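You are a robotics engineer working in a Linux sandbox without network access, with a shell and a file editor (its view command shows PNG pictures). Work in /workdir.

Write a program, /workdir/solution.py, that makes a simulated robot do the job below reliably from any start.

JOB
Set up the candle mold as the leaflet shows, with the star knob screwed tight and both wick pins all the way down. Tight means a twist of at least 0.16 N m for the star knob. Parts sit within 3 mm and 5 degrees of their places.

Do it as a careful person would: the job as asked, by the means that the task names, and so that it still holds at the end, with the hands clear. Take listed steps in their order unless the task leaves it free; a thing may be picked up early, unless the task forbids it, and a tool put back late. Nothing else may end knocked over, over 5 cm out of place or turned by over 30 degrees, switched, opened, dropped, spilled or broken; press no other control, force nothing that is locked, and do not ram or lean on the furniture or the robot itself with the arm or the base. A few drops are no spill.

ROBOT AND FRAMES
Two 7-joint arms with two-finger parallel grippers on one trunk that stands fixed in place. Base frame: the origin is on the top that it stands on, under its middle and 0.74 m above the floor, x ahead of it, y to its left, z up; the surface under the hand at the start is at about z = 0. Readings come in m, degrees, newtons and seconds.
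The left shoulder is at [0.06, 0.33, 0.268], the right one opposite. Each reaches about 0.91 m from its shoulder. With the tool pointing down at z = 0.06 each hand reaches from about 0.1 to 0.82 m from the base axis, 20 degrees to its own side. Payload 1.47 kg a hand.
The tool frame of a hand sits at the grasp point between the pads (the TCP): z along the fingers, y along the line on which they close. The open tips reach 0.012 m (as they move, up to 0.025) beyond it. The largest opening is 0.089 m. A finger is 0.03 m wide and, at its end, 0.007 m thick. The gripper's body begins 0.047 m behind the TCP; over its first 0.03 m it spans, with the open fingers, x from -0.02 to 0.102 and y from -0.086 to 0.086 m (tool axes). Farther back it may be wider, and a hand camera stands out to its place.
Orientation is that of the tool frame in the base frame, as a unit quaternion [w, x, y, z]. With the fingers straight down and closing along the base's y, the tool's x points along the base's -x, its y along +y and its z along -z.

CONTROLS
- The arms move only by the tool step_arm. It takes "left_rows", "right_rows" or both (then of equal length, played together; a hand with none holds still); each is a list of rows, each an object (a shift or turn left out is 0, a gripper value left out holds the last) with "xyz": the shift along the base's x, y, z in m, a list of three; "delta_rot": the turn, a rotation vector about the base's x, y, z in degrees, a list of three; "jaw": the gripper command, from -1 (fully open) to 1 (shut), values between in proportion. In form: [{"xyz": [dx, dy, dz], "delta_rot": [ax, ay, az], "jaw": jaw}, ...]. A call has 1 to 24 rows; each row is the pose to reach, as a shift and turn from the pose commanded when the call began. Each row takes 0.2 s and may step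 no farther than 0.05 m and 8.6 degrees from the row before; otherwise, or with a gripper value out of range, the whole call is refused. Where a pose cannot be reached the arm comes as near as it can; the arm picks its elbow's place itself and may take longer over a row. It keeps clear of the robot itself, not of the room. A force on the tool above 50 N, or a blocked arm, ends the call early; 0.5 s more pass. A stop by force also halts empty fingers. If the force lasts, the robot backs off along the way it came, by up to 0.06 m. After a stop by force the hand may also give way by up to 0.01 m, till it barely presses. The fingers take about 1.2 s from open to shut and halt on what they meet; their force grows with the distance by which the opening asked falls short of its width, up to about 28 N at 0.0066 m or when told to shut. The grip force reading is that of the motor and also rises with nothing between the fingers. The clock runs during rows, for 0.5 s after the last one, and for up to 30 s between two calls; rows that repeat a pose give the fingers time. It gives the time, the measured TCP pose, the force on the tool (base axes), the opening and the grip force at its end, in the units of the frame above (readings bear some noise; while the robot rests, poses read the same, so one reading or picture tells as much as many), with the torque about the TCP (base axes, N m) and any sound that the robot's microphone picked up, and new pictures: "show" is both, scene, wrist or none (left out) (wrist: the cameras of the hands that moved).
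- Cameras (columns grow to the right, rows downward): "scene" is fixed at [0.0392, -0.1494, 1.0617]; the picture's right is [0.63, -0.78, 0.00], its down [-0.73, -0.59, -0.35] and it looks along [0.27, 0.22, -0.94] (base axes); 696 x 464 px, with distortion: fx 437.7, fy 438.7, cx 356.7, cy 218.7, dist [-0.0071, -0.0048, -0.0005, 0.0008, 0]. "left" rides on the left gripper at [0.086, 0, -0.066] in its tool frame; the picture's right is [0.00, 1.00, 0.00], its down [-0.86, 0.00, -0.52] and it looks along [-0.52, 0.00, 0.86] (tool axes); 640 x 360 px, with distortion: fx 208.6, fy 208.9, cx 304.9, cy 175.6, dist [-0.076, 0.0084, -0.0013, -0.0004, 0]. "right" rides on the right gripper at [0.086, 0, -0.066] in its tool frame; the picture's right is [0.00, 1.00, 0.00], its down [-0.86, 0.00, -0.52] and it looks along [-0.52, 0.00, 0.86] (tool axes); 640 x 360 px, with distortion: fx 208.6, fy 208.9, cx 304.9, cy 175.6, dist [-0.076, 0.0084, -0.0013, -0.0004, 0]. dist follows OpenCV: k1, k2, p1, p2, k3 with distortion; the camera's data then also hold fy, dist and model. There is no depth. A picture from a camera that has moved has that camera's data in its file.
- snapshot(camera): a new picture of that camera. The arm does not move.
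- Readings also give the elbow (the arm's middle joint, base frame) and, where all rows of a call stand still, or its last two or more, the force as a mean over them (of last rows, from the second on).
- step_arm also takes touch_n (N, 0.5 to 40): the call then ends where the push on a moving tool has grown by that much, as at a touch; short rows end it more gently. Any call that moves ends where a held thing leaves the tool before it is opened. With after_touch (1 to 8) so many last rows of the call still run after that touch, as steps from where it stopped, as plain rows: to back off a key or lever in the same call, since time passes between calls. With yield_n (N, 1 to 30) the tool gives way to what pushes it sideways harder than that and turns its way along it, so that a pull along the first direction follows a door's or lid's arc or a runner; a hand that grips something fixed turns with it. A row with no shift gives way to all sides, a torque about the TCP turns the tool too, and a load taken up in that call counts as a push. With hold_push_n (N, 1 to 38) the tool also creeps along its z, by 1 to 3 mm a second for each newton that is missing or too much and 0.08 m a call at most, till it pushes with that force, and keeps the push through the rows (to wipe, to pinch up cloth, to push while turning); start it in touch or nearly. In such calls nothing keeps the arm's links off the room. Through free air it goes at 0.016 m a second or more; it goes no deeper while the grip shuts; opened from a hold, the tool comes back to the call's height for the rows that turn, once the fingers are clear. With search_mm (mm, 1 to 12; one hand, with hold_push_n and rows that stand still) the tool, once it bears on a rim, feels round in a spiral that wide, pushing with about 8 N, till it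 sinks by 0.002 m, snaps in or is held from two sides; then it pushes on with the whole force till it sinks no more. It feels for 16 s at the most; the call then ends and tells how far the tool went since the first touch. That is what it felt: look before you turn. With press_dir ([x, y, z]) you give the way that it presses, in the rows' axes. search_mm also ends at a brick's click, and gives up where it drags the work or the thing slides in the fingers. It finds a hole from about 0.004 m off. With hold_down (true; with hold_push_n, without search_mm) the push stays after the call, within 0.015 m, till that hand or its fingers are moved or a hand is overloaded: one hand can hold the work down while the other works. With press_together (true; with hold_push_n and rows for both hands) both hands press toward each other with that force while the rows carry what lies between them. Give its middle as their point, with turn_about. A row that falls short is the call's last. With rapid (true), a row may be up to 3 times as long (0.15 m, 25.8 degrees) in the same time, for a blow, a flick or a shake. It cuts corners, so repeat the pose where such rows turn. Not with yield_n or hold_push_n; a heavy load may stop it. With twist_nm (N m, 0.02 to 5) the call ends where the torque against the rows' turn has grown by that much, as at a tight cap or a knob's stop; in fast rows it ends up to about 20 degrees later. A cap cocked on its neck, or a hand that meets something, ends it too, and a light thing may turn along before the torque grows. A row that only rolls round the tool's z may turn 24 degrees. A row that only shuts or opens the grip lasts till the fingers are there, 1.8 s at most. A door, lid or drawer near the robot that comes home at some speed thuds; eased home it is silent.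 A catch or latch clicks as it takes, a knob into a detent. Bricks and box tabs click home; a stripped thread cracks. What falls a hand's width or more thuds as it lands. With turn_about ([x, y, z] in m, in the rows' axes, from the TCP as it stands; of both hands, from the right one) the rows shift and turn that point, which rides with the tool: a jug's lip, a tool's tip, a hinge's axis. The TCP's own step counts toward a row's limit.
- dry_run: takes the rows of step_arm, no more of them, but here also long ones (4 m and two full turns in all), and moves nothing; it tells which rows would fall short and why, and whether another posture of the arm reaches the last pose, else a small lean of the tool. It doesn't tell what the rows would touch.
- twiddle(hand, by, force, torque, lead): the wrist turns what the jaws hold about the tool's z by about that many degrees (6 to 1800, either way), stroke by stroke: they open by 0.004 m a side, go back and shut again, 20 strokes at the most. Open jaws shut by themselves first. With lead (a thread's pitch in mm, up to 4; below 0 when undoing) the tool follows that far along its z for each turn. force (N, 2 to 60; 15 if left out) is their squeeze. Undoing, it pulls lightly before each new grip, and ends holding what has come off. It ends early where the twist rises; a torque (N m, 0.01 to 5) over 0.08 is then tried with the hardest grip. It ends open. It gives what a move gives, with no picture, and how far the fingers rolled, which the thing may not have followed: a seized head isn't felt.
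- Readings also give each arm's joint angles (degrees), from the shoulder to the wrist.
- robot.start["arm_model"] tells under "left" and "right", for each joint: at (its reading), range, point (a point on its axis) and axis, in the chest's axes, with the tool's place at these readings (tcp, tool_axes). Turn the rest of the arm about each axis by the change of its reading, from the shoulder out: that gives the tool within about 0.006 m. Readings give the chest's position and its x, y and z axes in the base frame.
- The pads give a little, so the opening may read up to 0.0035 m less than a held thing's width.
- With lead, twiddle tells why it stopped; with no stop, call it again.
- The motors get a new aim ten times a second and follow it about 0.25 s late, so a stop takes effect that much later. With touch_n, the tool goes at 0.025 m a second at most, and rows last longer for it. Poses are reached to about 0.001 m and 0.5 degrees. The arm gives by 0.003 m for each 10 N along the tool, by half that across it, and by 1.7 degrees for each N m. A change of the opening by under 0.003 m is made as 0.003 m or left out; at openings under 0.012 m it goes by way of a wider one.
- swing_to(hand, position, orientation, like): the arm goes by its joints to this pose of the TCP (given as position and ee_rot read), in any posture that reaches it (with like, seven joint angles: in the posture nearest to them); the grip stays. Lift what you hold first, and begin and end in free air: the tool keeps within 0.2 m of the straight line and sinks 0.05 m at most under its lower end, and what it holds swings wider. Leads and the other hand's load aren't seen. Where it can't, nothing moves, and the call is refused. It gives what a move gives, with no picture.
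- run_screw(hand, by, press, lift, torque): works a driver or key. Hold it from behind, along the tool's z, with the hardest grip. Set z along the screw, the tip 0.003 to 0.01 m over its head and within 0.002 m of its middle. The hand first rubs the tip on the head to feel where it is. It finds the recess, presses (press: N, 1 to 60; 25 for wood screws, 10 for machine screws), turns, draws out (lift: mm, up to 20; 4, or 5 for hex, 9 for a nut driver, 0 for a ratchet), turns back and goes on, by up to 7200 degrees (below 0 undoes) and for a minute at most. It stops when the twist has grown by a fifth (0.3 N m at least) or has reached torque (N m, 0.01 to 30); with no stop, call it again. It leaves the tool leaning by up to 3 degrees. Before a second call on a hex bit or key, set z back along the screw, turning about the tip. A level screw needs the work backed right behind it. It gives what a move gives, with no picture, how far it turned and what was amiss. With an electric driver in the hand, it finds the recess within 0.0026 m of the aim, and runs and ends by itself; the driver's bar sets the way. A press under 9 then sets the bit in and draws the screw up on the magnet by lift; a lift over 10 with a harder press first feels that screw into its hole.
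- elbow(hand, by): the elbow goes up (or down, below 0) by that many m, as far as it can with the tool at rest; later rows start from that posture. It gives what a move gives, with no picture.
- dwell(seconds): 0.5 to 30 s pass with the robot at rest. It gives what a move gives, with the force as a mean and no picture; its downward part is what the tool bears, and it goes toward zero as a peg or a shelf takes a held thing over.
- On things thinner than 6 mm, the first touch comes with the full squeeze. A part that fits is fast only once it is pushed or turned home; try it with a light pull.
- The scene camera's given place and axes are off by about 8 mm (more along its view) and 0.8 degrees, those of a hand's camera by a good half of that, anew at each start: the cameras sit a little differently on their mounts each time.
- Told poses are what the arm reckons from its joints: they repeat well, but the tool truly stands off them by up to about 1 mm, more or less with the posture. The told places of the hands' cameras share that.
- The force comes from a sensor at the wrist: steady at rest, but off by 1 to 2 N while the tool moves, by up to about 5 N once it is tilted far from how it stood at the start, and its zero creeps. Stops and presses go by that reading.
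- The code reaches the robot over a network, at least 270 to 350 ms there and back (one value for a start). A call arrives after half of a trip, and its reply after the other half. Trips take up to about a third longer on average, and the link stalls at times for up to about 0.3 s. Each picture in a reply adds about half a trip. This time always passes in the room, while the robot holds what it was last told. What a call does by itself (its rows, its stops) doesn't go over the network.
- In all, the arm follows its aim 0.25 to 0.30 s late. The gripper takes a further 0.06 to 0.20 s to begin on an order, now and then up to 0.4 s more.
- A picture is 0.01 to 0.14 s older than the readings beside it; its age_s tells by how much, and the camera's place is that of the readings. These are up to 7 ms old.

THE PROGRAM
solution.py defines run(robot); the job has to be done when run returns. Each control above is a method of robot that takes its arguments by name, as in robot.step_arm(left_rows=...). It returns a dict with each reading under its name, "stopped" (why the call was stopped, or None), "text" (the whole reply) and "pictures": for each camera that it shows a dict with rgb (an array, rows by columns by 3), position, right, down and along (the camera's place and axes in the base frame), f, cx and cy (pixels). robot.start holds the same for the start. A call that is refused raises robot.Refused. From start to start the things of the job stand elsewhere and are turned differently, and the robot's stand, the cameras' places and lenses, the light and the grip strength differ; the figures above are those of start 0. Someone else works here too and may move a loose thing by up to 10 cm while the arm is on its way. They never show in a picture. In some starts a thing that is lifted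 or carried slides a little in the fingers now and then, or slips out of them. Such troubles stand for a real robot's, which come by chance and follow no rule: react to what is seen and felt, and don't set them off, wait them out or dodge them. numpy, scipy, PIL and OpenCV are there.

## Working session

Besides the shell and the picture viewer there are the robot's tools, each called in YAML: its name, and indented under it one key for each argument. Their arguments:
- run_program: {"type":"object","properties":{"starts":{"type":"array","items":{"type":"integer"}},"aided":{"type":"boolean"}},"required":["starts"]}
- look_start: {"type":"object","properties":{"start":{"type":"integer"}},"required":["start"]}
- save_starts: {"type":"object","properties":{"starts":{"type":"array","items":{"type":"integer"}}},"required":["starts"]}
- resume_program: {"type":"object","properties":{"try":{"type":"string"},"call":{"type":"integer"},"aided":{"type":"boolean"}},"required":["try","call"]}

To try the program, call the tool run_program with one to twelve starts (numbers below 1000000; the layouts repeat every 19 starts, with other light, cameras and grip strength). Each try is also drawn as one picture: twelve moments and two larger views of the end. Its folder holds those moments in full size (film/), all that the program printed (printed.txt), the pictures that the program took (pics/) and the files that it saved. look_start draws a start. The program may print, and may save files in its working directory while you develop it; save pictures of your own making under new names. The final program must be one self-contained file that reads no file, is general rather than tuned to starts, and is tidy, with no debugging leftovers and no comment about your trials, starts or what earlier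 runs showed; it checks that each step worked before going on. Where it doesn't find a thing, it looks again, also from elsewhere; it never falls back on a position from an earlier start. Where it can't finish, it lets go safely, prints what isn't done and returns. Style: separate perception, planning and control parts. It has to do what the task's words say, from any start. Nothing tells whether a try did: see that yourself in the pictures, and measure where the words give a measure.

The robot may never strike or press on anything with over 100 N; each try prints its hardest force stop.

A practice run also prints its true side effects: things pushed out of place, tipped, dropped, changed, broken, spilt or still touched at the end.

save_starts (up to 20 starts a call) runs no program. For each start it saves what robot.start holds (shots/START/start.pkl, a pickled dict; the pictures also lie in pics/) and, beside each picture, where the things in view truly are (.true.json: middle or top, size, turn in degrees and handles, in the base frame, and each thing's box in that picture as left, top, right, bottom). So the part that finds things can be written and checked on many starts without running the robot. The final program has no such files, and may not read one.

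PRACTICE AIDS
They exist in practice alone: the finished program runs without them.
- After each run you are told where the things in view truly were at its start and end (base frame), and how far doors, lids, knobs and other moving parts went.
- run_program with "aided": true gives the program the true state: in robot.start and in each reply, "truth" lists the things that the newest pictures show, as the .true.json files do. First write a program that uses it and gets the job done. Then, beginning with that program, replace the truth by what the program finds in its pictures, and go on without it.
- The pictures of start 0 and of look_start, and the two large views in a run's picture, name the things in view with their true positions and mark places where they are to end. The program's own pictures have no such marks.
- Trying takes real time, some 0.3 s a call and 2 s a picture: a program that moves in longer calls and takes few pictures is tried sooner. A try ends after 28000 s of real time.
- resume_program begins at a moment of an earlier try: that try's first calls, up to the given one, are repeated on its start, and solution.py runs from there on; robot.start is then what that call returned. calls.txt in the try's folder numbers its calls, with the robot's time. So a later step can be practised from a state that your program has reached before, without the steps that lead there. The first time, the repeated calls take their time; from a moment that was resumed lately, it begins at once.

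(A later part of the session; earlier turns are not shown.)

```bash
cd /workdir/dev; cat src/25_scene.py
```

```text
@dataclass
class Patch:
    """A level area at some height, maybe with a hole, that shows a paint."""
    height: float
    paint: str
    area: Solid
    hole: Solid = None


@dataclass
class Sign:
    """How a thing shows from above: patches round the anchor, a point of the thing, which rests in an attitude.

    The patches are tried in the turns given, on a map with this step.
    """
    patches: list
    anchor: tuple
    attitudes: list
    turns: range = range(1)
    step: float = 0.004


def blot(height, paint, around, size, gap):
    """A round or oblong patch of one paint in a band of another."""
    def area(more):
        return drum(size[0] / 2 + more, -1, 1) if len(size) == 1 else box(size[0] + 2 * more, size[1] + 2 * more, -1, 1)
    return [Patch(height, paint, area(0)), Patch(height, around, area(gap + 0.012), area(gap))]


def leaflet_patches():
    def strip(height, length):
        return box(length, 0.024, -1, 1, y=height * np.tan(np.radians(LEAFLET_LEAN)))
    return ([Patch(height, "pale", strip(height, LEAFLET_WIDTH - 0.02)) for height in (0.03, 0.13, 0.23)]
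            + [Patch(0.0, "mat", strip(-0.04, LEAFLET_WIDTH)), Patch(0.30, "not pale", strip(0.30, LEAFLET_WIDTH)),
               Patch(0.13, "not pale", strip(0.13, LEAFLET_WIDTH + 0.07), strip(0.13, LEAFLET_WIDTH + 0.01))])


def attitudes(turns=(0,), tilts=(0,), rolls=(0,)):
    return [spin("z", turn) @ spin("y", tilt) @ spin("z", roll)
            for turn, tilt, roll in itertools.product(turns, tilts, rolls)]


KIT = {"leaflet": 1, "base": 1, "board": 2, "tube": 2, "seal": 2, "yoke": 1, "pin": 2, "knob": 1}
FLAT_LYING = ("leaflet", "base", "board")
HALF_ROUND, COMPASS = range(0, 180, 6), range(0, 360, 30)
TUBE_MIDDLE = (0, 0, TUBE_LENGTH / 2)
SIGNS = {
    "leaflet": [Sign(leaflet_patches(), (0, 0, 0), attitudes(), range(0, 360, 5), 0.01)],
    "base": [Sign(blot(PLATE[2], "pale", "mat", PLATE[:2], 0.003), (0, 0, 0), attitudes((0, 180)), HALF_ROUND, 0.005)],
    "board": [Sign(blot(BOARD[2], "not mat", "mat", BOARD[:2], 0.003), (0, 0, 0), attitudes(), HALF_ROUND, 0.005)],
    "tube": [Sign(blot(0.09, "dark", "not dark", (0.038,), 0.003), (0, 0, TUBE_LENGTH), attitudes()),
             Sign(blot(0.04, "not mat", "mat", (TUBE_LENGTH, 0.04), 0.006), TUBE_MIDDLE, attitudes(tilts=(90,)),
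                  HALF_ROUND),
             Sign(blot(0.045, "pale", "not pale", (TUBE_LENGTH, 0.024), 0.008), TUBE_MIDDLE, attitudes(tilts=(90,)),
                  HALF_ROUND)],
    "seal": [Sign(blot(0.02, "red", "not red", (0.044,), 0.008), (0, 0, FLANGE_TOP),
                  attitudes(tilts=(0, 180)) + attitudes(COMPASS[::3], (18,)))],
    "yoke": [Sign(blot(0.02, "yellow", "not yellow", YOKE[:2], 0.006), (0, 0, BOSS_HEIGHT),
                  list(spin("x", (0, 90, 180, 270))), HALF_ROUND)],
    "pin": [Sign(blot(0.12, "blue", "not blue", (0.014,), 0.006), (0, 0, 0.11), attitudes()),
            Sign(blot(0.012, "blue", "not blue", (0.016,), 0.006), (0, 0, 0.107), attitudes(range(0, 360, 10), (87,)))],
    "knob": [Sign(blot(0.02, "slate", "not slate", (0.028,), 0.008), (0, 0, 0.014),
                  attitudes((0, 20, 40), (0, 180)) + attitudes(COMPASS, (50, 90), (30,)))],
}
DRIFT = spread((0.001, 0.001, 0.0001), (0.03, 0.03, 1))
TABLE_MIDDLE, TABLE_SPAN = np.array([0.5, 0.0, 0.0]), np.array([0.5, 0.66])


def square_grid(span, step):
    """Points in rows and columns, up to span (in x and y) from the origin."""
    xs, ys = (step * np.arange(-count, count + 1) for count in np.broadcast_to(span / step, 2).astype(int))
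    return np.stack(np.meshgrid(xs, ys, [0.0], indexing="ij"), -1)[:, :, 0]


def paint_maps(views, points, paints, solids):
    """How well a grid of points matches each paint, the nearer views counting more; and which points show."""
    known, matches = np.zeros(points.shape[:2]), {paint: 0 for paint in paints}
    for view in views:
        seen = view.sees(points.reshape(-1, 3), solids).reshape(known.shape)
        weight = seen / ((points - view.camera[:3, 3]) ** 2).sum(2)
        colours = view.colours(view.pixels(points))
        known += weight
        for paint in matches:
            matches[paint] += weight * paint_match(paint, colours)
    return {paint: np.float32(match / (known + 1e-6)) for paint, match in matches.items()}, np.float32(known > 0)


def sightings(views, sign, solids, middle, span):
    """Places within span of the middle where the views show a sign, best first: (pose, how well it matches)."""
    size = max(np.linalg.norm(np.abs(patch.area.pose[:2, 3]) + patch.area.half[:2]) for patch in sign.patches)
    places, cells = middle * (1, 1, 0) + square_grid(span, sign.step), square_grid(size, sign.step)
    scores = np.ones((len(sign.turns),) + places.shape[:2], np.float32)
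    for height in {patch.height for patch in sign.patches}:
        patches = [patch for patch in sign.patches if patch.height == height]
        matches, known = paint_maps(views, places + height * UP, [patch.paint for patch in patches], solids)
        for (score, turn), patch in itertools.product(zip(scores, sign.turns), patches):
            turned = carry(spin("z", -turn), cells)
            mask = (patch.area.distance(turned) < 0) & (patch.hole.distance(turned) > 0 if patch.hole else True)
            match, seen = (cv2.filter2D(values, -1, np.float32(mask / mask.sum()), borderType=cv2.BORDER_CONSTANT)
                           for values in (matches[patch.paint], known))
            score *= np.clip(match / np.maximum(seen, 0.7), 0, 1) ** (2 / len(sign.patches))
    best = scores.max(0)
    while best.max() > 0.12:
        row, column = np.unravel_index(best.argmax(), best.shape)
        place = places[row, column]
        yield shift(*place) @ spin("z", sign.turns[scores[:, row, column].argmax()]), float(best[row, column])
        best[np.linalg.norm(places - place, axis=2) < 0.02 + size / 4] = 0


class Scene:
    """What is known of the table and the things on it."""

    def __init__(self, columns):
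        self.things = []
        self.robot = MAST + columns
        self.outline = self.bare_spots = None
        self.calibrated = False
        self.held = None
        self.last_fitted = []

    def of_kind(self, kind):
        return [thing for thing in self.things if thing.kind == kind]

    def missing(self, kind):
        return KIT[kind] - sum(member == kind for thing in self.things for member, _ in thing.members())

    def solids(self, without=None):
        return self.robot + [solid for thing in self.things if thing is not without for solid in thing.solids()]

    def map_table(self, views):
        """Finds the outline of the mat, and places on it with bare mat all round."""
        places = TABLE_MIDDLE + square_grid(TABLE_SPAN, 0.005)
        matches, _ = paint_maps(views, places, ["mat"], self.robot)
        mat = cv2.medianBlur(np.uint8(matches["mat"] > 0.5), 5)
        count, labels, stats, _ = cv2.connectedComponentsWithStats(mat)
        if count < 2:
            raise Trouble("the mat is not in view")
        areas = stats[1:, cv2.CC_STAT_AREA]
        mat = np.isin(labels, 1 + np.flatnonzero(areas > 0.15 * areas.max()))
        self.outline = cv2.convexHull(np.float32(places[mat][:, :2]))
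        self.bare_spots = places[::4, ::4][cv2.erode(np.uint8(mat), np.ones((15, 15)))[::4, ::4] > 0]

    def floor_under(self, points, margin=0.0):
        """The height of the mat, a board or the base plate under each point; they count as wider by the margin."""
        floor = np.zeros(len(points))
        for thing in self.of_kind("board") + self.of_kind("base"):
            plate = thing.solids()[0]
            floor[plate.distance(points * (1, 1, 0) + plate.half[2] * UP) < margin] = 2 * plate.half[2]
        return floor

    def odds_of(self, guess):
        """How likely a pose is before looking: most parts stand upright, and none floats or cuts into a board."""
        if guess.kind in FLAT_LYING:
            return 1.0
        points = guess.points()
        sunk, lifted = ((points[:, 2] - self.floor_under(points, margin)).min() for margin in (-0.002, 0.002))
        odds = np.interp(guess.tilt, (1.5, 3, 120, 150), (1.0, 0.9, 0.9, 0.8))
        return odds * (0.6 if sunk < -0.004 or lifted > 0.004 else 1.0)

    def resting(self, kind, pose):
        """Guesses at a thing, with the doubt of a first sighting: the pose at each height at which it could rest."""
        guess = Thing(kind, pose, spread((0.012, 0.012, 0.0003), (0.1, 0.1, 7)))
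        heights = set(self.floor_under(pose[:3, 3] + ring(0.012, 8)))
        if kind in FLAT_LYING:
            heights = {0.0}
        elif kind == "pin" and guess.tilt < 1:
            heights, guess.doubt = {PIN_IN_HOLDER}, spread((0.012, 0.012, 0.0003), 0.3)
        elif guess.tilt >= 1:
            points, guess.doubt = guess.points(), spread((0.012, 0.012, 0.002), 7)
            heights = {round(pose[2, 3] + (floor - points[:, 2]).max(), 3)
                       for floor in (min(heights), self.floor_under(points))}
        return [Thing(kind, moved(pose, (height - pose[2, 3]) * UP), guess.doubt) for height in heights]

    def best_guess(self, guesses, views, without):
        """Fits each guess to the nearest views that show it; returns the best one's merit and that guess."""
        points, solids = guesses[0].points()[::7] + 0.002 * UP, self.solids(without)
        worth = [view.sees(points, solids).mean() ** 2 / np.linalg.norm(view.camera[:3, 3] - points.mean(0))
                 for view in views]
        views = [views[i] for i in np.argsort(worth)[::-1][:3 if self.calibrated else 1] if worth[i] > 0]
        others = [thing for thing in self.things if thing is not without]
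        reach = 14 if guesses[0].kind == "leaflet" else 8
        for used, reaches, keep in ((views[:1], (reach, 4), 5), (views, (reach / 2, 3, 2), 1)):
            merits = []
            for guess in guesses:
                doubt = guess.doubt
                (share, shown), = fit([guess], used, others, reaches)
                merits.append(self.odds_of(guess) * share * ramp(shown, 0, 20))
                guess.doubt = guess.doubt if keep == 1 else doubt
            guesses = [guesses[i] for i in np.argsort(merits)[::-1][:keep]]
        return max(merits), guesses[0]

    def candidates(self, kind, count, overviews, views, old=None):
        """The likeliest new things of a kind, best first, with their merits; near an old one, if that is given."""
        middle, span = (old.middle, 0.11 + np.ptp(old.points(), axis=0).max() / 2) if old else (TABLE_MIDDLE, TABLE_SPAN)
        found = []
        for sign in SIGNS[kind]:
            on_table = ((place, match) for place, match in sightings(overviews, sign, self.solids(old), middle, span)
                        if cv2.pointPolygonTest(self.outline, place[:2, 3].tolist(), False) > 0)
            first = 0
            for place, match in itertools.islice(on_table, count + 2):
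                first = max(first, match)
                if match < 0.35 * first:
                    break
                poses = [place @ attitude for attitude in sign.attitudes]
                guesses = [guess for pose in poses
                           for guess in self.resting(kind, moved(pose, -pose[:3, :3] @ sign.anchor * (1, 1, 0)))]
                for guess in guesses if kind == "base" else ():
                    guess.fitted = old.fitted if old else self.last_fitted
                merit, guess = self.best_guess(guesses, views, old)
                guess.info = (round(merit, 2), round(match, 2))
                found.append((merit + match, merit, guess))
        self.debug[kind] = [guess for _, _, guess in found]
        for total, merit, guess in sorted(found, key=lambda entry: -entry[0]):
            if merit > 0.15 and total > 0.85 and all(np.linalg.norm(guess.middle - other.middle) > 0.03
                                   for other in self.of_kind(kind) if other is not old):
                yield merit, guess

    def discover(self, overviews, views, kinds=tuple(KIT)):
        """Looks all over the table for the things that are missing, and adds those that it finds."""
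        for kind in kinds:
            count = self.missing(kind)
            for _, thing in itertools.islice(self.candidates(kind, count, overviews, views), count):
                self.things.append(thing)
                if kind == "pin" and thing.tilt < 10:
                    self.things.append(Thing("holder", shift(*thing.pose[:2, 3])))

    def calibrate(self, mount, views):
        """Corrects a camera's mount from views of the same things; returns whether all views agree on the base."""
        marks = [thing for thing in self.things if thing.kind not in ("leaflet", "holder") and thing.tilt < 1]
        for mark in marks:
            mark.doubt = spread((0.01, 0.01, 0.0003), (0.1, 0.1, 5))
        fit(marks, views, self.things, (14, 9, 6, 4, 3, 2, 2), [mount])
        base = self.of_kind("base")[0]
        checks = [fit([Thing("base", base.pose, base.doubt)], [view], [], (2,))[0] for view in views]
        self.checks = checks
        return all(share > 0.35 for share, shown in checks if shown > 100)

    def shows(self, thing, view):
        """Whether enough of a thing is in view to tell if it is there."""
        points = np.vstack([solid.surface() for solid in thing.solids()]) * (1, 1, 0.95) + 0.002 * UP
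        return view.sees(points, self.solids(thing)).mean() > 0.5

    def follow(self, thing, view, old):
        """Fits a new guess at the old thing to one view; returns its confirmed share and that guess."""
        guess = Thing(thing.kind, thing.pose, thing.doubt + DRIFT, thing.fitted)
        if thing.kind in FLAT_LYING:
            guess.pose, guess.doubt = shift(*thing.pose[:2, 3]) @ spin("z", heading(thing.pose)), 9 * DRIFT
        (share, _), = fit([guess], [view], [other for other in self.things if other is not old], (5, 3, 2))
        return share, guess

    def refind(self, thing, views):
        """The best of a thing's known pose and of what the newest view shows near it."""
        known = Thing(thing.kind, thing.pose, thing.doubt + 9 * DRIFT, thing.fitted)
        options = [self.best_guess([known], views, thing)]
        options += itertools.islice(self.candidates(thing.kind, 1, views[-1:], views, thing), 1)
        return max(options, key=lambda option: option[0])[1]

    def update(self, views, focus, target=None):
        """Checks the things near the focus, and most closely the target, in the newest view.

        Things that are gone are taken off the list. Returns how far any of them has moved.
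        """
        view, farthest = views[-1], 0.0
        for thing in sorted(self.things, key=lambda thing: thing is not target):
            if thing is not target and (thing is self.held or thing.kind == "holder" or not self.shows(thing, view)
                                        or np.linalg.norm((thing.middle - focus)[:2]) > 0.22):
                continue
            closely = thing is target and thing.kind != "base"
            share, guess = self.follow(self.refind(thing, views) if closely else thing, view, thing)
            if share < 0.35:
                share, guess = self.follow(self.refind(thing, [view]), view, thing)
            self.shares[thing] = share
            if share > 0.25:
                farthest = max(farthest, thing.gap_to(guess.pose) / (3 if thing.kind in ("leaflet", "board") else 1))
                thing.pose, thing.doubt = guess.pose, guess.doubt
            elif thing.kind not in ("leaflet", "board"):
                self.lose(thing)
                farthest = np.inf
        return farthest

    def lose(self, thing):
        self.things.remove(thing)
        if thing.kind == "base":
            self.last_fitted = thing.fitted

    def measure_held(self, view, tool):
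        """Fits the held part; it is taken to have slid or swivelled between the pads only where that fits better."""
        part, others = self.held, [thing for thing in self.things if thing is not self.held]
        pads, fits = tool @ shift(z=0.015), []
        for slide, swivel, reaches, odds in ((0.0002, 0.2, (4, 2), 1.0), (0.003, 0.4, (8, 4, 2), 0.9),
                                             (0.003, 4.0, (8, 4, 2), 0.8), (0.012, 12.0, (18, 10, 5, 3, 2), 0.7)):
            doubt = spread_about(pads, (slide / 12, 0.001, 0), (0.4, swivel, 0.4), part.middle)
            guess = Thing(part.kind, part.pose, doubt + spread((0.0001, 0.0001, slide), 0))
            (share, _), = fit([guess], [view], others, reaches)
            fits.append((odds * share, guess))
        self.fits = [round(merit, 2) for merit, _ in fits]
        merit, guess = max(fits, key=lambda entry: entry[0])
        if merit > 0.2:
            part.pose = guess.pose
        return merit > 0.2

    def measure_on(self, mold, part, view, play):
        """Fits a part on the mold by itself, within a play (m); returns its confirmed share and its pose."""
        guess = Thing(part.kind, mold.pose @ part.pose, spread(play * np.array([1, 1, 0.3]), play * 600))
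        rest = Thing("base", mold.pose, fitted=[other for other in mold.fitted if other is not part])
        others = [thing for thing in self.things if thing is not mold] + [rest]
        (share, shown), = fit([guess], [view], others, (6, 3, 2))
        return share * ramp(shown, 0, 20), guess.pose

    debug = {}
    shares = {}
```

```bash
cd /workdir/dev; cat src/30_planning.py src/35_grasps.py
```

```text
# ======================================================================================================
# Planning
# ======================================================================================================

UPPER_ARM = np.array([0.0525, 0.0, 0.293])
FOREARM = np.array([-0.0775, 0.0, 0.3425])
WRIST_TO_TCP = np.array([-0.076, 0.0, 0.247])
TOOL_FLIP = np.diag([-1.0, -1.0, 1.0])
LEAST_ELBOW_BEND = 33.0
FAR = 0.03
ARM_ROOM = box(1.1, 1.3, 0, 0.75, x=0.35)


def rot(axis, radians):
    return spin(axis, np.degrees(radians))[..., :3, :3]


def hand_balls(opening):
    """Balls (centres in the tool frame, radii with their safety margins) that cover the hand."""
    pad, tip = opening / 2, tip_reach(opening)
    swing = np.arcsin((pad - 0.009) / 0.055) + np.radians(27)
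    pivot = np.array([0, 0.035, -0.091])
    knuckle = pivot + 0.049 * np.array([0, np.sin(swing), np.cos(swing)])
    across = np.linspace(-0.0145, 0.0145, 7)
    finger = [(lattice(across, (pad + 0.0005, pad + 0.0065), (tip - 0.0005, tip - 0.006)), 0.002),
              (lattice(across, (pad + 0.0005, pad + 0.0125), tip - np.array([0.013, 0.021, 0.029])), 0.003),
              (lattice((-0.009, 0, 0.009), (pad + 0.009,), tip - np.array([0.038, 0.048])), 0.012),
              (np.linspace([0, pad + 0.011, tip - 0.046], knuckle, 5), 0.013),
              (np.linspace(knuckle, pivot, 4)[1:3], 0.013)]
    body = [(lattice((-0.008, 0.008), np.linspace(-0.04, 0.04, 7), (-0.059, -0.075)), 0.017),
            (lattice((-0.005, 0.005), np.linspace(-0.03, 0.03, 5), (-0.097,)), 0.027),
            (lattice((0,), (-0.018, 0, 0.018), (-0.122, -0.145)), 0.041),
            (lattice((-0.045, -0.034), (-0.008, 0.008), (-0.092, -0.106, -0.12)), 0.017),
            (np.linspace([0.035, 0, -0.122], [0.08, 0, -0.092], 6), 0.012),
            (lattice((0.085, 0.101), (-0.007, 0.007), (-0.069, -0.087)), 0.021)]
    groups = finger + [(centres * (1, -1, 1), radius) for centres, radius in finger] + body
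    return (np.vstack([centres for centres, _ in groups]),
            np.concatenate([np.full(len(centres), radius) for centres, radius in groups]))


class Arm:
    """Kinematics of one arm; joint angles are in degrees, as the robot reads them."""

    LINK_RADII = np.repeat([0.075, 0.070, 0.064, 0.058], [5, 3, 4, 4])

    def __init__(self, side, start):
        model = start["arm_model"][side]
        self.side = side
        self.shoulder = np.array(model["point"][0]) + start["chest position"]
        self.signs = np.where(np.arange(7) % 2, 1.0, np.sign(model["axis"][0][2]))
        self.low, self.high = np.array(model["range"]).T + [[6.0], [-6.0]]
        self.low[3] = LEAST_ELBOW_BEND

    def column(self, radius):
        """The fixed part of the arm, under its shoulder."""
        return drum(radius, 0, 0.33).at(shift(*self.shoulder[:2]))

    def room_to_roll(self, joints):
        """How far the last joint can still turn the tool clockwise about its z."""
        last = np.asarray(joints)[..., 6]
        return self.high[6] - last if self.signs[6] > 0 else last - self.low[6]

    def _chain(self, joints):
        angles = np.radians(np.asarray(joints) * self.signs)
        turns = list(itertools.accumulate((rot("zy"[i % 2], angles[..., i]) for i in range(7)), np.matmul))
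        elbow = self.shoulder + turns[2] @ UPPER_ARM
        wrist = elbow + turns[3] @ FOREARM
        return turns, elbow, wrist, wrist + turns[5] @ WRIST_TO_TCP

    def tool(self, joints):
        turns, _, _, tcp = self._chain(joints)
        pose = np.zeros(tcp.shape[:-1] + (4, 4)) + np.eye(4)
        pose[..., :3, :3], pose[..., :3, 3] = turns[6] @ TOOL_FLIP, tcp
        return pose

    def link_balls(self, joints):
        """Centres of balls (with LINK_RADII) along the upper arm, the forearm and the wrist."""
        turns, elbow, wrist, tcp = self._chain(joints)
        forearm = elbow + turns[3] @ (FOREARM * (1, 0, 0.3))
        neck = wrist + turns[5] @ (WRIST_TO_TCP * (1, 0, 0))
        flange = tcp - 0.17 * turns[6][..., 2]
        spans = [(self.shoulder + 0 * elbow, elbow, np.linspace(0, 1, 5)), (elbow, forearm, [0.5]),
                 (forearm, wrist, np.linspace(0, 1, 6)), (wrist, neck, [0.5]), (neck, flange, [0, 0.5, 1])]
        return np.stack([a + (b - a) * t for a, b, ts in spans for t in ts], -2)

    def within_limits(self, joints):
        return ((joints > self.low) & (joints < self.high)).all(-1)

    def postures(self, pose):
        """All joint angles, in steps of the last joint, that give this tool pose."""
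        last = np.radians(np.arange(-168.0, 169.0, 1.5))
        hand = pose[:3, :3] @ TOOL_FLIP @ rot("z", -last)
        to_wrist = pose[:3, 3] - hand @ WRIST_TO_TCP - self.shoulder
        upper, fore = np.linalg.norm(UPPER_ARM), np.linalg.norm(FOREARM)
        cosine = ((to_wrist ** 2).sum(1) - upper ** 2 - fore ** 2) / (2 * upper * fore)
        bend = (np.arccos(np.clip(cosine, -1, 1)) + np.arctan2(UPPER_ARM[0], UPPER_ARM[2])
                - np.arctan2(FOREARM[0], FOREARM[2]))
        span = UPPER_ARM + rot("y", bend) @ FOREARM
        lean = np.arctan2(span[:, 0], span[:, 2])
        line, hinge = unit(to_wrist), hand[:, :, 1]
        along = (hinge * line).sum(1)
        across = hinge - along[:, None] * line
        swivel = -along / (np.tan(bend - lean) * np.linalg.norm(across, axis=1) + 1e-12)
        valid = (np.abs(cosine) < 1) & (np.abs(swivel) < 1)
        swivel, across, found = np.clip(swivel, -1, 1)[:, None], unit(across), []
        for turn, flip in itertools.product((1, -1), repeat=2):
            out = swivel * across + turn * np.sqrt(1 - swivel ** 2) * np.cross(line, across)
            arm = np.stack([out, np.cross(line, out), line], -1) @ rot("y", -lean)
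            rest = np.swapaxes(arm @ rot("y", bend), 1, 2) @ hand
            angles = [np.arctan2(flip * arm[:, 1, 2], flip * arm[:, 0, 2]),
                      flip * np.arccos(np.clip(arm[:, 2, 2], -1, 1)),
                      np.arctan2(flip * arm[:, 2, 1], -flip * arm[:, 2, 0]), bend,
                      np.arctan2(-rest[:, 0, 1], rest[:, 1, 1]), np.arctan2(-rest[:, 2, 0], rest[:, 2, 2]), last]
            joints = np.degrees(np.stack(angles, 1)) * self.signs
            found.append(joints[valid & self.within_limits(joints)])
        return np.vstack(found)

    def strain(self, joints):
        """How awkward postures are: 0 for an upright elbow and joints far from their ends."""
        room = np.minimum(joints - self.low, self.high - joints)
        return ((joints[..., 2] / 70) ** 2 + (joints[..., 4] / 110) ** 2 + (joints[..., 0] / 200) ** 2
                + 2.0 * (joints[..., 5] < -5) + (np.maximum(0, 1 - room / 25) ** 2).sum(-1))

    def follow(self, joints, poses):
        """The joint path of least motion along straight lines through poses, or None if there is none."""
        joints = np.array(joints, float)
        path, last = [joints], self.tool(joints)
        for corner in poses:
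            for goal in between(last, corner, 0.012, 5.0):
                for _ in range(2):
                    turns, elbow, wrist, tcp = self._chain(joints)
                    axes = np.array([turns[i][:, 2 - i % 2] for i in range(7)]) * self.signs[:, None]
                    pivots = np.array([self.shoulder] * 3 + [elbow, wrist, wrist, tcp])
                    jacobian = np.vstack([np.cross(axes, tcp - pivots).T, axes.T])
                    way, turn = difference(frame(turns[6] @ TOOL_FLIP, tcp), goal)
                    step = np.linalg.lstsq(jacobian, np.r_[way, np.radians(turn)], rcond=None)[0]
                    joints = joints + np.degrees(step)
                if np.abs(joints - path[-1]).max() > 14 or not self.within_limits(joints):
                    return None
                path.append(joints)
            last = corner


class Space:
    """What one arm has to keep clear of: the table, the things on it and the rest of the robot."""

    def __init__(self, arm, solids, other_arm, other_joints):
        self.arm = arm
        self.solids = solids + MAST + [other_arm.column(0.09)]
        self.column = arm.column(0.09)
        hand, radii = hand_balls(FULL_OPENING)
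        self.other = np.vstack([other_arm.link_balls(other_joints), carry(other_arm.tool(other_joints), hand[::3])])
        self.other_radii = np.r_[Arm.LINK_RADII, radii[::3]] + 0.06

    def gaps(self, centres, radii, solids):
        """For each set of balls, its least gap (up to FAR) to the table, the other arm and each solid."""
        flat, sizes = centres.reshape(-1, 3), np.tile(radii, len(centres))
        low, high = flat.min(0) - radii.max() - FAR, flat.max(0) + radii.max() + FAR
        gaps = np.full((len(solids) + 2, len(flat)), FAR)
        gaps[0] = np.minimum(flat[:, 2] - sizes, FAR)
        near = ((self.other + self.other_radii[:, None] > low) & (self.other - self.other_radii[:, None] < high)).all(1)
        if near.any():
            gaps[1] = np.minimum((cdist(flat, self.other[near]) - self.other_radii[near]).min(1) - sizes, FAR)
        for row, solid in zip(gaps[2:], solids):
            middle, extent = solid.pose[:3, 3], np.abs(solid.pose[:3, :3]) @ solid.half
            if (middle + extent > low).all() and (middle - extent < high).all():
                close = np.flatnonzero(np.abs(flat[:, 2] - middle[2]) - sizes < extent[2] + FAR)
                row[close] = np.minimum(solid.distance(flat[close]) - sizes[close], FAR)
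        return gaps.reshape(len(gaps), len(centres), -1).min(2).T

    def hand_gaps(self, poses, opening):
        centres, radii = hand_balls(opening)
        return self.gaps(carry(np.asarray(poses), centres), radii, self.solids + [self.column])

    def load_gaps(self, poses, load):
        """Gaps of a held part, whose pose is given in the tool frame."""
        points = np.vstack([solid.surface() for solid in load.solids()])
        return self.gaps(carry(np.asarray(poses), points), np.full(len(points), 0.003), self.solids + [self.column])

    def link_gaps(self, path):
        balls, radii = self.arm.link_balls(path), Arm.LINK_RADII
        hand, sizes = hand_balls(FULL_OPENING)
        hand = carry(self.arm.tool(path), hand[::5])
        own = np.linalg.norm(hand[:, :, None] - balls[:, None, :4], axis=-1) - sizes[::5, None] - radii[:4]
        return np.min([self.gaps(balls[:, 1:], radii[1:], self.solids).min(1), own.min((1, 2)),
                       (self.column.distance(balls[:, 9:]) - radii[9:]).min(1) + 0.03], 0)

    def path_gaps(self, path, opening, load=None):
        poses = self.arm.tool(path)
        gaps = np.minimum(self.link_gaps(path), self.hand_gaps(poses, opening).min(1))
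        return gaps if load is None else np.minimum(gaps, self.load_gaps(poses, load).min(1))


class Route:
    """A search for swings, straight lines in joint space, from one posture to another."""

    def __init__(self, space, start, goal, opening, load, barred):
        self.space, self.arm, self.opening, self.load, self.barred = space, space.arm, opening, load, barred
        self.ends = np.array([start, goal], float)
        self.end_places = self.arm.tool(self.ends)[:, :3, 3]
        self.end_gaps = space.path_gaps(self.ends, opening, load)

    def is_clear(self, start, end):
        """Whether a swing is allowed and free, with more room away from the route's ends than at them."""
        if any(np.allclose((start, end), leg, atol=3) for leg in self.barred):
            return False
        path = np.linspace(start, end, int(np.abs(end - start).max() / 3) + 3)
        tcp = self.arm.tool(path)[:, :3, 3]
        chord = unit(tcp[-1] - tcp[0])
        along = np.clip((tcp - tcp[0]) @ chord, 0, np.linalg.norm(tcp[-1] - tcp[0]))
        if (np.linalg.norm(tcp - tcp[0] - along[:, None] * chord, axis=1).max() > 0.16
                or tcp[:, 2].min() < min(tcp[0, 2], tcp[-1, 2]) - 0.03):
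            return False
        needed = np.minimum((self.end_gaps - 0.002 + 0.1 * cdist(tcp, self.end_places)).min(1), 0.02)
        return bool((self.space.path_gaps(path, self.opening, self.load) >= needed).all())

    def usual_stops(self):
        """Postures over each end, and upright ones between the ends."""
        for seed, rise, inward in itertools.product(self.ends, (0.06, 0.14, 0.24), (0.0, 0.1, 0.2)):
            pose = self.arm.tool(seed)
            home = unit((self.arm.shoulder - pose[:3, 3]) * (1, 1, 0))
            path = self.arm.follow(seed, [moved(pose, rise * UP + inward * home)])
            if path is not None:
                yield path[-1]
        for blend, back in itertools.product(np.linspace(*self.ends, 5), (-10.0, -35.0)):
            joints = np.array([blend[0] + blend[2], back, 0.0, 85.0 - back, 0.0, 95.0, blend[6]])
            if self.arm.within_limits(joints):
                yield joints

    def random_stops(self):
        """The postures along a way that is found by growing a tree from each end; none if the trees don't meet."""
        random, trees = np.random.default_rng(len(self.barred)), [[[end]] for end in self.ends]

        def extend(tree, target):
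            trail = min(tree, key=lambda trail: np.linalg.norm(trail[-1] - target))
            while (gap := np.abs(target - trail[-1]).max()) > 0.01:
                joints = trail[-1] + (target - trail[-1]) * min(1, 30 / gap)
                if ARM_ROOM.distance(self.arm.link_balls(joints)).max() > 0 or not self.is_clear(trail[-1], joints):
                    break
                trail = trail + [joints]
                tree.append(trail)
            return trail

        for turn in range(200):
            aim = self.ends[0] + random.random() * (self.ends[1] - self.ends[0]) + random.normal(0, 20 + turn / 4, 7)
            trail = extend(trees[turn % 2], np.clip(aim, self.arm.low, self.arm.high))
            other = extend(trees[1 - turn % 2], trail[-1])
            if np.allclose(other[-1], trail[-1], atol=0.02):
                return trail[1:] + other[1:-1]
        return []

    def shortest(self, stops):
        """The postures after the start on the shortest free way by these stops, or None."""
        nodes, queue, reached = [*self.ends, *stops], [(0.0, 0, ())], set()
        while queue:
            cost, node, trail = heapq.heappop(queue)
            if node in reached or trail and not self.is_clear(nodes[trail[-1]], nodes[node]):
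                continue
            if node == 1:
                return [nodes[i] for i in trail[1:] + (1,)]
            reached.add(node)
            for other in set(range(len(nodes))) - reached:
                step, ahead, behind = (np.abs(nodes[a] - nodes[b]).max()
                                       for a, b in ((node, other), (other, 1), (node, 1)))
                heapq.heappush(queue, (cost + step + ahead - behind + 50 * (other != 1), other, trail + (node,)))
        return None

    def find(self):
        return self.shortest([]) or self.shortest(self.usual_stops()) or self.shortest(self.random_stops())

@dataclass(eq=False)
class Grasp:
    """A tool pose in the part's frame, the opening that holds the part, and the opening to come with."""
    pose: np.ndarray
    width: float
    pitch: float
    cost: float

    @property
    def wide(self):
        return min(self.width + 0.018, FULL_OPENING)


def grasp_on_axis(width, height, pitch, across=0.0, depth=0.0, turn=0.0, cost=0.0):
    """The point of the part's axis at this height lies "depth" behind the fingertips and "across" off their middle."""
    pose = (spin("z", turn) @ shift(z=height) @ spin("x", 180) @ spin("y", pitch)
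            @ shift(-across, 0, depth - tip_reach(width)))
    return Grasp(pose, width, pitch, cost + 0.3 * (pitch < 0))


def usual_grasps(kind):
    """Grasps from about the part's upper side that leave its foot free for the seat."""
    for pitch in range(-60, 61, 10):
        sine, cost = np.sin(np.radians(abs(pitch))), (abs(pitch) / 25) ** 1.5
        corner = -np.sign(pitch) * min(0.008, 0.0004 * abs(pitch))
        dip = (0.015 - abs(corner)) * sine
        if kind == "seal" and abs(pitch) <= 40:
            yield grasp_on_axis(2 * FLANGE_RADIUS, 0.003 + dip, pitch, corner, cost=cost)
        elif kind == "tube":
            for grip, more in ((0.030, 0.0), (0.018, 1.0)):
                yield grasp_on_axis(2 * TUBE_RADIUS, TUBE_LENGTH - grip, pitch, corner, cost=cost + more)
        elif kind == "yoke" and abs(pitch) <= 30:
            yield grasp_on_axis(YOKE[1], 0.004 + 0.015 * sine, pitch, cost=cost)
        elif kind == "knob":
            for width, turn, more in ((STAR_FLATS, 0, 0.0), (2 * STAR_RADIUS, 30, 1.0)):
                yield grasp_on_axis(width, max(HUB_TOP, 0.003 + 0.015 * sine), pitch, turn=turn, cost=cost + more)
        elif kind == "pin":
            yield grasp_on_axis(2 * HEAD_RADIUS, HEAD_BOTTOM + 0.003 + dip, pitch, corner, cost=cost)


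# Where else a part can be pinched: (width, height on its axis, turn about its axis, least depth between the pads).
PINCHES = {"seal": [(2 * FLANGE_RADIUS, 0.006, 0, 0.001), (2 * PLUG_RADIUS, 0.013, 0, 0.002)],
           "tube": [(2 * TUBE_RADIUS, TUBE_LENGTH - 0.024, 0, 0.004), (2 * TUBE_RADIUS, TUBE_LENGTH - 0.012, 0, 0.004)],
           "yoke": [(YOKE[1], 0.012, 0, 0.004)],
           "knob": [(STAR_FLATS, 0.017, 0, 0.003), (2 * STAR_RADIUS, 0.017, 30, 0.002), (2 * STAR_RADIUS, 0.0135, 30, 0.002)],
           "pin": [(2 * HEAD_RADIUS, 0.107, 0, 0.002)]}


def other_grasps(kind, step):
    """Grasps from any side, for parts that lie awkwardly."""
    for (width, height, turn, depth), pitch, across in itertools.product(PINCHES[kind], range(-180, 180, step),
                                                                         (0.0, -0.009, 0.009)):
        depth += 0.003 * abs(np.sin(np.radians(pitch))) * (kind != "pin")
        yield grasp_on_axis(width, height, pitch, across, depth, turn, 2 + abs(pitch) / 60 + 50 * abs(across))


@dataclass
class Visit:
    """A reach to a tool pose: the posture to begin in, and the corners of the ways in and out, and the gap under the part."""
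    side: str
    joints: np.ndarray
    way_in: list
    way_out: list
    cost: float
    gap: float = 0.0


CLEAR_HEIGHT, BACK_OFF = 0.145, 0.04


def ways_up(arm, pose, first, below):
    """Ways from a tool pose, through a first shift, to where what hangs "below" the TCP is over everything."""
    near = moved(pose, first)
    home = unit((arm.shoulder - pose[:3, 3]) * (1, 1, 0))
    rise = max(CLEAR_HEIGHT + below - near[2, 3], 0.015)
    for inward in (0.0, 0.04, 0.09, 0.15, -0.05):
        yield [near, moved(near, rise * UP + inward * home)]


def hang_of(load):
    return max(0.03, -min(solid.surface()[:, 2].min() for solid in load.solids()))


def plan_visit(space, pose, opening, load, lift, joints_now, taking, roll):
    """Plans the empty way (along the fingers) and the loaded way (upward) to and from a tool pose."""
    arm = space.arm
    postures = arm.postures(pose)
    if not len(postures):
        return None
    costs = arm.strain(postures) + np.abs(postures - joints_now).max(1) / 300
    costs[(space.link_gaps(postures) < 0) | (arm.room_to_roll(postures) < roll)] = np.inf
    below = hang_of(Thing(load.kind, frame(pose[:3, :3]) @ load.pose))

    def first_free(joints, ways, held):
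        for way in ways:
            path = arm.follow(joints, way)
            if (path is not None and space.path_gaps(path, opening).min() > 0
                    and (not held or space.load_gaps(arm.tool(path[int(lift / 0.012) + 1:]), load).min() > 0)):
                return way, path[-1]
        return None

    for _ in range(4):
        best = int(np.argmin(costs))
        if not np.isfinite(costs[best]):
            break
        joints, cost = postures[best], costs[best]
        costs[np.abs(postures - joints).max(1) < 25] = np.inf
        empty = first_free(joints, ways_up(arm, pose, -BACK_OFF * pose[:3, 2], 0.03), False)
        loaded = empty and first_free(joints, ways_up(arm, pose, lift * UP, below), True)
        if loaded:
            (way_in, begin), (way_out, _) = (empty, loaded) if taking else (loaded, empty)
            return Visit(arm.side, begin, way_in[::-1] + [pose], way_out, float(cost))
    return None


def tool_poses(space, part_poses, grasp):
    """The (cost, tool pose) pairs of a grasp at which the hand is free and maybe in reach, cheapest first."""
    poses = part_poses @ grasp.pose
    wrist = poses[:, :3, 3] - WRIST_TO_TCP[2] * poses[:, :3, 2] - space.arm.shoulder
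    poses = poses[(poses[:, 2, 2] < -0.3) & (np.linalg.norm(wrist, axis=1) < 0.72)]
    if not len(poses):
        return []
    gaps = np.minimum(space.hand_gaps(poses, grasp.wide), space.hand_gaps(poses, grasp.width))
    costs = (np.maximum(0, 1 - gaps / 0.015) ** 2).sum(1) + 2 * (1 + poses[:, 2, 2]) + 3 * np.abs(poses[:, 2, 1])
    return [(costs[i], poses[i]) for i in np.argsort(costs) if gaps[i].min() > 0]


def best_visit(space, kind, part_poses, grasp, joints_now, taking, lift, roll=0.0):
    """The best of the first few visits that work with this grasp at any of the part's poses."""
    load, best, tries = Thing(kind, invert(grasp.pose)), None, 0
    for cost, pose in tool_poses(space, part_poses, grasp):
        if best is not None and (cost + 0.3 > best.cost or tries > 5):
            break
        visit = plan_visit(space, pose, grasp.wide, load, lift, joints_now, taking, roll)
        tries += visit is not None
        if visit is not None and (best is None or visit.cost + cost < best.cost):
            visit.cost += cost
            best = visit
    return best
```

```bash
cd /workdir/dev; cat src/38_planner.py; cat dbg.py; cat replay.py
```

```text
THREAD_START = 150.0
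STOPOVER_COST, HIGHEST_COST = 1.5, 40
OPEN_PLACE = np.array([0.45, -0.2, 0.0])
ON_ITS_SIDE = spin("y", 88) @ spin("z", 30)


def downward(x, y, z, yaw, pitch=0.0):
    return shift(x, y, z) @ spin("z", yaw) @ spin("x", 180) @ spin("y", pitch)


def overview_poses(side):
    sign = OUTWARD[side]
    return [downward(0.32, 0.2 * sign, 0.38, 0, 15), downward(0.5, 0, 0.38, -90 * sign, 15)]


def search_poses(side):
    sign = OUTWARD[side]
    return overview_poses(side) + [downward(0.4, 0.3 * sign, 0.38, 90 * sign, 15), downward(0.55, 0.1 * sign, 0.38, 0, 15),
                                   downward(0.4, 0.1 * sign, 0.38, 160 * sign, 10)]


@dataclass
class Goal:
    """Where a part is to be put: into its seat, or down on the mat, turned by up to some angle, to be taken anew."""
    pose: np.ndarray
    on_mold: bool
    free_turn: float = 180.0


@dataclass
class Transfer:
    cost: float
    part: Thing
    grasp: Grasp
    take: Visit
    goal: Goal


class Planner:
    """Chooses arms, grasps and ways for the scene as it is known."""

    def __init__(self, arms, scene, joints_of):
        self.arms, self.scene, self.joints_of = arms, scene, joints_of
        self.unseen = []
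        self.setbacks = Counter()
        self.rest = {}
        for side, arm in arms.items():
            postures = arm.postures(downward(0.2, 0.6 * OUTWARD[side], 0.40, 60 * OUTWARD[side]))
            self.rest[side] = postures[arm.strain(postures).argmin()]

    def space(self, side, without=None, other_joints=None):
        """What an arm has to avoid, with the other arm at rest unless its joints are given."""
        solids = [solid for thing in self.scene.things if thing not in (without, self.scene.held)
                  for solid in thing.solids()]
        return Space(self.arms[side], solids + self.unseen, self.arms[OTHER[side]],
                     self.rest[OTHER[side]] if other_joints is None else other_joints)

    def posture(self, side, pose):
        """The easiest free posture for a tool pose, or None."""
        postures = self.arms[side].postures(pose)
        if len(postures):
            postures = postures[self.space(side).path_gaps(postures, FULL_OPENING) > 0.005]
        return postures[self.arms[side].strain(postures).argmin()] if len(postures) else None

    def round_views(self, side, middle):
        """Postures that look at a point on the table from three sides."""
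        for turn in bearing(middle - self.arms[side].shoulder) + np.array([-100, 0, 100]):
            postures = (self.posture(side, downward(*middle[:2], height, turn) @ shift(-0.03)) for height in (0.2, 0.27))
            yield from itertools.islice((joints for joints in postures if joints is not None), 1)

    def put(self, side, part, grasp, goal, joints):
        """The visit that puts a held part at its goal, or None.

        The knob has to sit in line with the wrist. If the fingers are in the way, a part may be let go
        a little over the mat, and a pin a little over its seat.
        """
        screwing = goal.on_mold and part.kind == "knob"
        if screwing and angle_between(grasp.pose[:3, 2], -UP) > 4:
            return None
        if goal.on_mold:
            poses = goal.pose @ twins_of(part.kind, any_turn=screwing)
        else:
            twins = frame(goal.pose[:3, :3]) @ twins_of(part.kind, 2)
            tools = twins @ grasp.pose
            poses = (shift(*goal.pose[:3, 3]) @ spin("z", np.arange(-goal.free_turn, goal.free_turn, 15))
                     @ twins[np.argmin(np.abs(tools[:, 2, 1]) + tools[:, 2, 2])])
        space = self.space(side, part)
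        for gap in (0.0, 0.008, 0.016) if part.kind == "pin" or not goal.on_mold else (0.0,):
            lift = 0.01 + (ENTRY_DEPTH[part.kind] - gap) * goal.on_mold
            visit = best_visit(space, part.kind, shift(z=0.003 + gap) @ poses, grasp, joints, False, lift,
                               THREAD_START * screwing)
            if visit:
                return replace(visit, cost=visit.cost + 200 * gap, gap=gap)
        return None

    def takes(self, part, stands_for=None, fineness=1):
        """The ways of taking a part: (least cost, part, grasp, a function that plans the visit)."""
        on_mold = any(np.linalg.norm((part.middle - mold.middle)[:2]) < 0.08 for mold in self.scene.of_kind("base"))
        lift = ENTRY_DEPTH[part.kind] + 0.01 if on_mold else 0.05 if part.kind == "pin" else 0.02
        poses = part.pose @ twins_of(part.kind, 12 / fineness)
        grasps = [*usual_grasps(part.kind), *other_grasps(part.kind, 15 // fineness)]
        return [(grasp.cost + self.setbacks[part.kind, side, grasp.pitch], stands_for or part, grasp,
                 cache(partial(best_visit, space, part.kind, poses, grasp, self.joints_of(side), True, lift)))
                for side in SIDES for space in [self.space(side, stands_for or part)] for grasp in grasps]

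    def transfer(self, takes, goal, limit):
        """The cheapest of the takes, if there is one under the limit, after which the part can be put at the goal."""
        best = None
        for cost, part, grasp, plan in sorted(takes, key=lambda take: take[0]):
            if cost + 1.5 > limit:
                break
            take = not (goal.on_mold and part.kind == "knob" and grasp.pitch) and plan()
            put = take and cost + take.cost + 0.5 < limit and self.put(take.side, part, grasp, goal, take.joints)
            if put and cost + take.cost + put.cost < limit:
                best = Transfer(cost + take.cost + put.cost, part, grasp, take, goal)
                limit = best.cost
        return best

    def stopovers(self, part, near, attitude=np.eye(4)):
        """Goals on bare mat, apart from everything and from each other, nearest to a point first.

        A part that is not upright there has its top toward the robot.
        """
        spots, lying = self.scene.bare_spots, Thing(part.kind, frame(attitude[:3, :3]))
        for solid in self.scene.solids(part):
            spots = spots[solid.distance(spots + 0.005 * UP) > 0.05 + np.ptp(part.points(), axis=0).max() / 2]
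        while len(spots):
            spot = spots[np.linalg.norm(spots - near, axis=1).argmin()]
            spots = spots[np.linalg.norm(spots - spot, axis=1) > 0.07]
            turned = spin("z", bearing(-spot) - bearing(attitude[:3, 2])) @ lying.pose
            yield Goal(moved(turned, spot - lying.points()[:, 2].min() * UP), False, 180 if lying.tilt < 5 else 45)

    def by_stopover(self, part, takes, seat, limit):
        """The cheapest transfer that stands the part where it is easily fitted from; its cost includes that."""
        best = None
        for near in ((part.middle + seat.pose[:3, 3]) / 2, OPEN_PLACE):
            for stop in itertools.islice(self.stopovers(part, near), 4):
                second = self.transfer(self.takes(Thing(part.kind, stop.pose), part), seat, min(limit - 3, 7))
                first = second and self.transfer(takes, stop, limit - second.cost - STOPOVER_COST)
                if first:
                    best = replace(first, cost=first.cost + second.cost + STOPOVER_COST)
                    limit = best.cost - 1
        return best

    def to_open_place(self, part, takes):
        """A transfer that lays an upside-down part on its side, or else just brings the part to an open place."""
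        for attitude in [ON_ITS_SIDE] * (part.tilt > 100 and part.kind in ("seal", "knob")) + [part.pose]:
            stops = (stop for stop in self.stopovers(part, OPEN_PLACE, attitude)
                     if np.linalg.norm(stop.pose[:2, 3] - part.pose[:2, 3]) > 0.06)
            for stop in itertools.islice(stops, 5):
                if transfer := self.transfer(takes, stop, HIGHEST_COST):
                    return transfer
        return None

    def fetch(self, parts, seat):
        """A transfer of one of the parts into the seat, or to a place from which that is easier."""
        for fineness in (1, 3):
            takes = {part: self.takes(part, fineness=fineness) for part in parts}
            best = self.transfer(sum(takes.values(), []), seat, HIGHEST_COST)
            for part in parts:
                if part.kind != "pin" and (best is None or best.cost > 8):
                    best = self.by_stopover(part, takes[part], seat, best.cost if best else HIGHEST_COST) or best
            for part in parts:
                best = best or self.to_open_place(part, takes[part])
            if best:
                return best
        raise Stuck(f"no way was found to take the {parts[0].kind}")


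# ---- development only: logging
import pickle, time, traceback
LOG = open('log.txt', 'w')
def say(*a): print(*a, file=LOG, flush=True)
def r1(v, k=1000, n=1): return np.round(np.array(v, float) * k, n).tolist()
class Spy:
    def __init__(s, robot):
        s.r = robot; s.start = robot.start; s.Refused = robot.Refused; s.state = robot.start; s.n = 0; s.calls = 0; s.truth = []
    def __getattr__(s, name):
        def call(**k):
            try: o = getattr(s.r, name)(**k)
            except s.r.Refused as e: say('   REFUSED', name, e); raise
            s.calls += 1
            if 'left_position' in o: s.state = o
            if name == 'snapshot':
                s.n += 1; s.truth = o.get('truth', [])
                pickle.dump(dict(tag='', side=k['camera'], pic=o['pictures'][k['camera']], truth=s.truth, state={a: b for a, b in s.state.items() if a not in ('pictures', 'text', 'truth', 'arm_model')}), open('view%03d.pkl' % s.n, 'wb'))
                say(f'   c{s.calls} view{s.n}')
            else:
                h = k.get('hand') or ('left' if 'left_rows' in k else 'right'); rows = k.get(h + '_rows'); d = ''
                if rows: d = f"{len(rows)}x " + ' '.join(f"{a}={r1(b) if a == 'xyz' else r1(b, 1, 2)}" for a, b in rows[-1].items() if a != 'delta_rot' or np.abs(b).max() > 0.05)
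                opts = {a: b for a, b in k.items() if a not in ('hand', 'position', 'orientation', 'like', 'press_dir') and not a.endswith('_rows')}
                say(f"   c{s.calls} t{o['time_s']:.0f} {name[:5]} {h[0]} {d} {opts or ''} -> {r1(o[h + '_position'])} F{o[h + '_contact_force']} Tz{o[h + '_ft_torque'][2]} op{o[h + '_opening'] * 1000:.1f} {(o['stopped'] or '')[:110]}" + (' SOUND ' + str(o.get('sound') or o.get('sounds')) if o.get('sound') or o.get('sounds') else ''))
            return o
        return call
def err_of(spy, thing):
    out = []
    for t in things_from_truth(spy.truth):
        if t.kind == thing.kind:
            c = carry(thing.pose, [0, 0, t.height / 2]); out.append((np.linalg.norm(c - t.centre), r1(c - t.centre), round(thing.tilt, 1), t.raw['tilt'], round((heading(thing.pose) - t.raw['yaw'] + 30) % 60 - 30, 1)))
    return min(out)[1:] if out else None
def run(robot):
    spy = Spy(robot); job = Job(spy); plans = []; t0 = time.process_time()
    def wrap(name, before=None, after=None):
        f = getattr(job, name)
        def g(*a):
            say('>>', name, before(*a) if before else '')
            try: o = f(*a)
            except Trouble as e: say('!!', name, type(e).__name__, e); raise
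            if after: say('<<', name, after(o, *a))
            return o
        setattr(job, name, g)
    def taking(t):
        plans.append(f'{t.part.kind[:2]}:{t.take.side[0]}{t.grasp.pitch}' + '*' * (not t.goal.on_mold)); return plans[-1], round(t.cost, 1)
    wrap('take', taking); wrap('deliver'); wrap('set_down'); wrap('search'); wrap('insert'); wrap('tighten', None, lambda o, *a: job.knob_tight)
    wrap('lower', None, lambda o, *a: round(o * 1000, 1)); wrap('thread_takes', None, lambda o: o)
    wrap('survey', None, lambda o: [(t.kind, r1(t.pose[:3, 3], n=0), round(t.tilt)) for t in job.scene.things])
    wrap('look_at', None, lambda o, t, *a: (t.kind, err_of(spy, t), round(job.scene.shares.get(t, -1), 2)))
    wrap('check_hold', None, lambda o, v: (err_of(spy, job.scene.held), job.scene.fits))
    job.report = lambda k, share, T: say('report', k, round(share, 2), r1(T[:3, 3]), round(angle_between(T[:3, 2], UP), 1))
    try:
        job.assemble(); job.finish()
    except Exception:
        traceback.print_exc(file=LOG); LOG.flush(); raise
    print(' '.join(plans), 'cpu', round(time.process_time() - t0))
"""Replays the survey of a real run from its pickled views: gives scene, mounts."""
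from data import *
import re
def replay(run):
    V=load(run); L=open(f'/workdir/runs/{run}/log.txt').read(); n=len(re.findall(r'view\d+',L[:L.index('<< survey')]))
    start=pickle.load(open('/workdir/shots/%d/start.pkl'%(int(run.split('start')[1])%38 if int(run.split('start')[1])>38 else int(run.split('start')[1])),'rb'))
    arms={h:S.Arm(h,start) for h in S.SIDES}; sc=S.Scene([a.column(0.065) for a in arms.values()]); M=new_mounts()
    for h in S.SIDES: M[h].place=next(S.carry(S.invert(tool_of(v)),v['pic']['position']) for v in V if v['side']==h)
    W=[view_of(v,M) for v in V]; ov=W[:4]; sc.map_table(ov); sc.discover(ov,ov,("leaflet","base","board","seal","yoke"))
    for h in S.SIDES: sc.calibrate(M[h],[w for w in W[:n] if w.mount is M[h]])
    sc.things,sc.calibrated=[],True; sc.discover(ov,W[:n])
    return V,W,sc,M,n,arms
```

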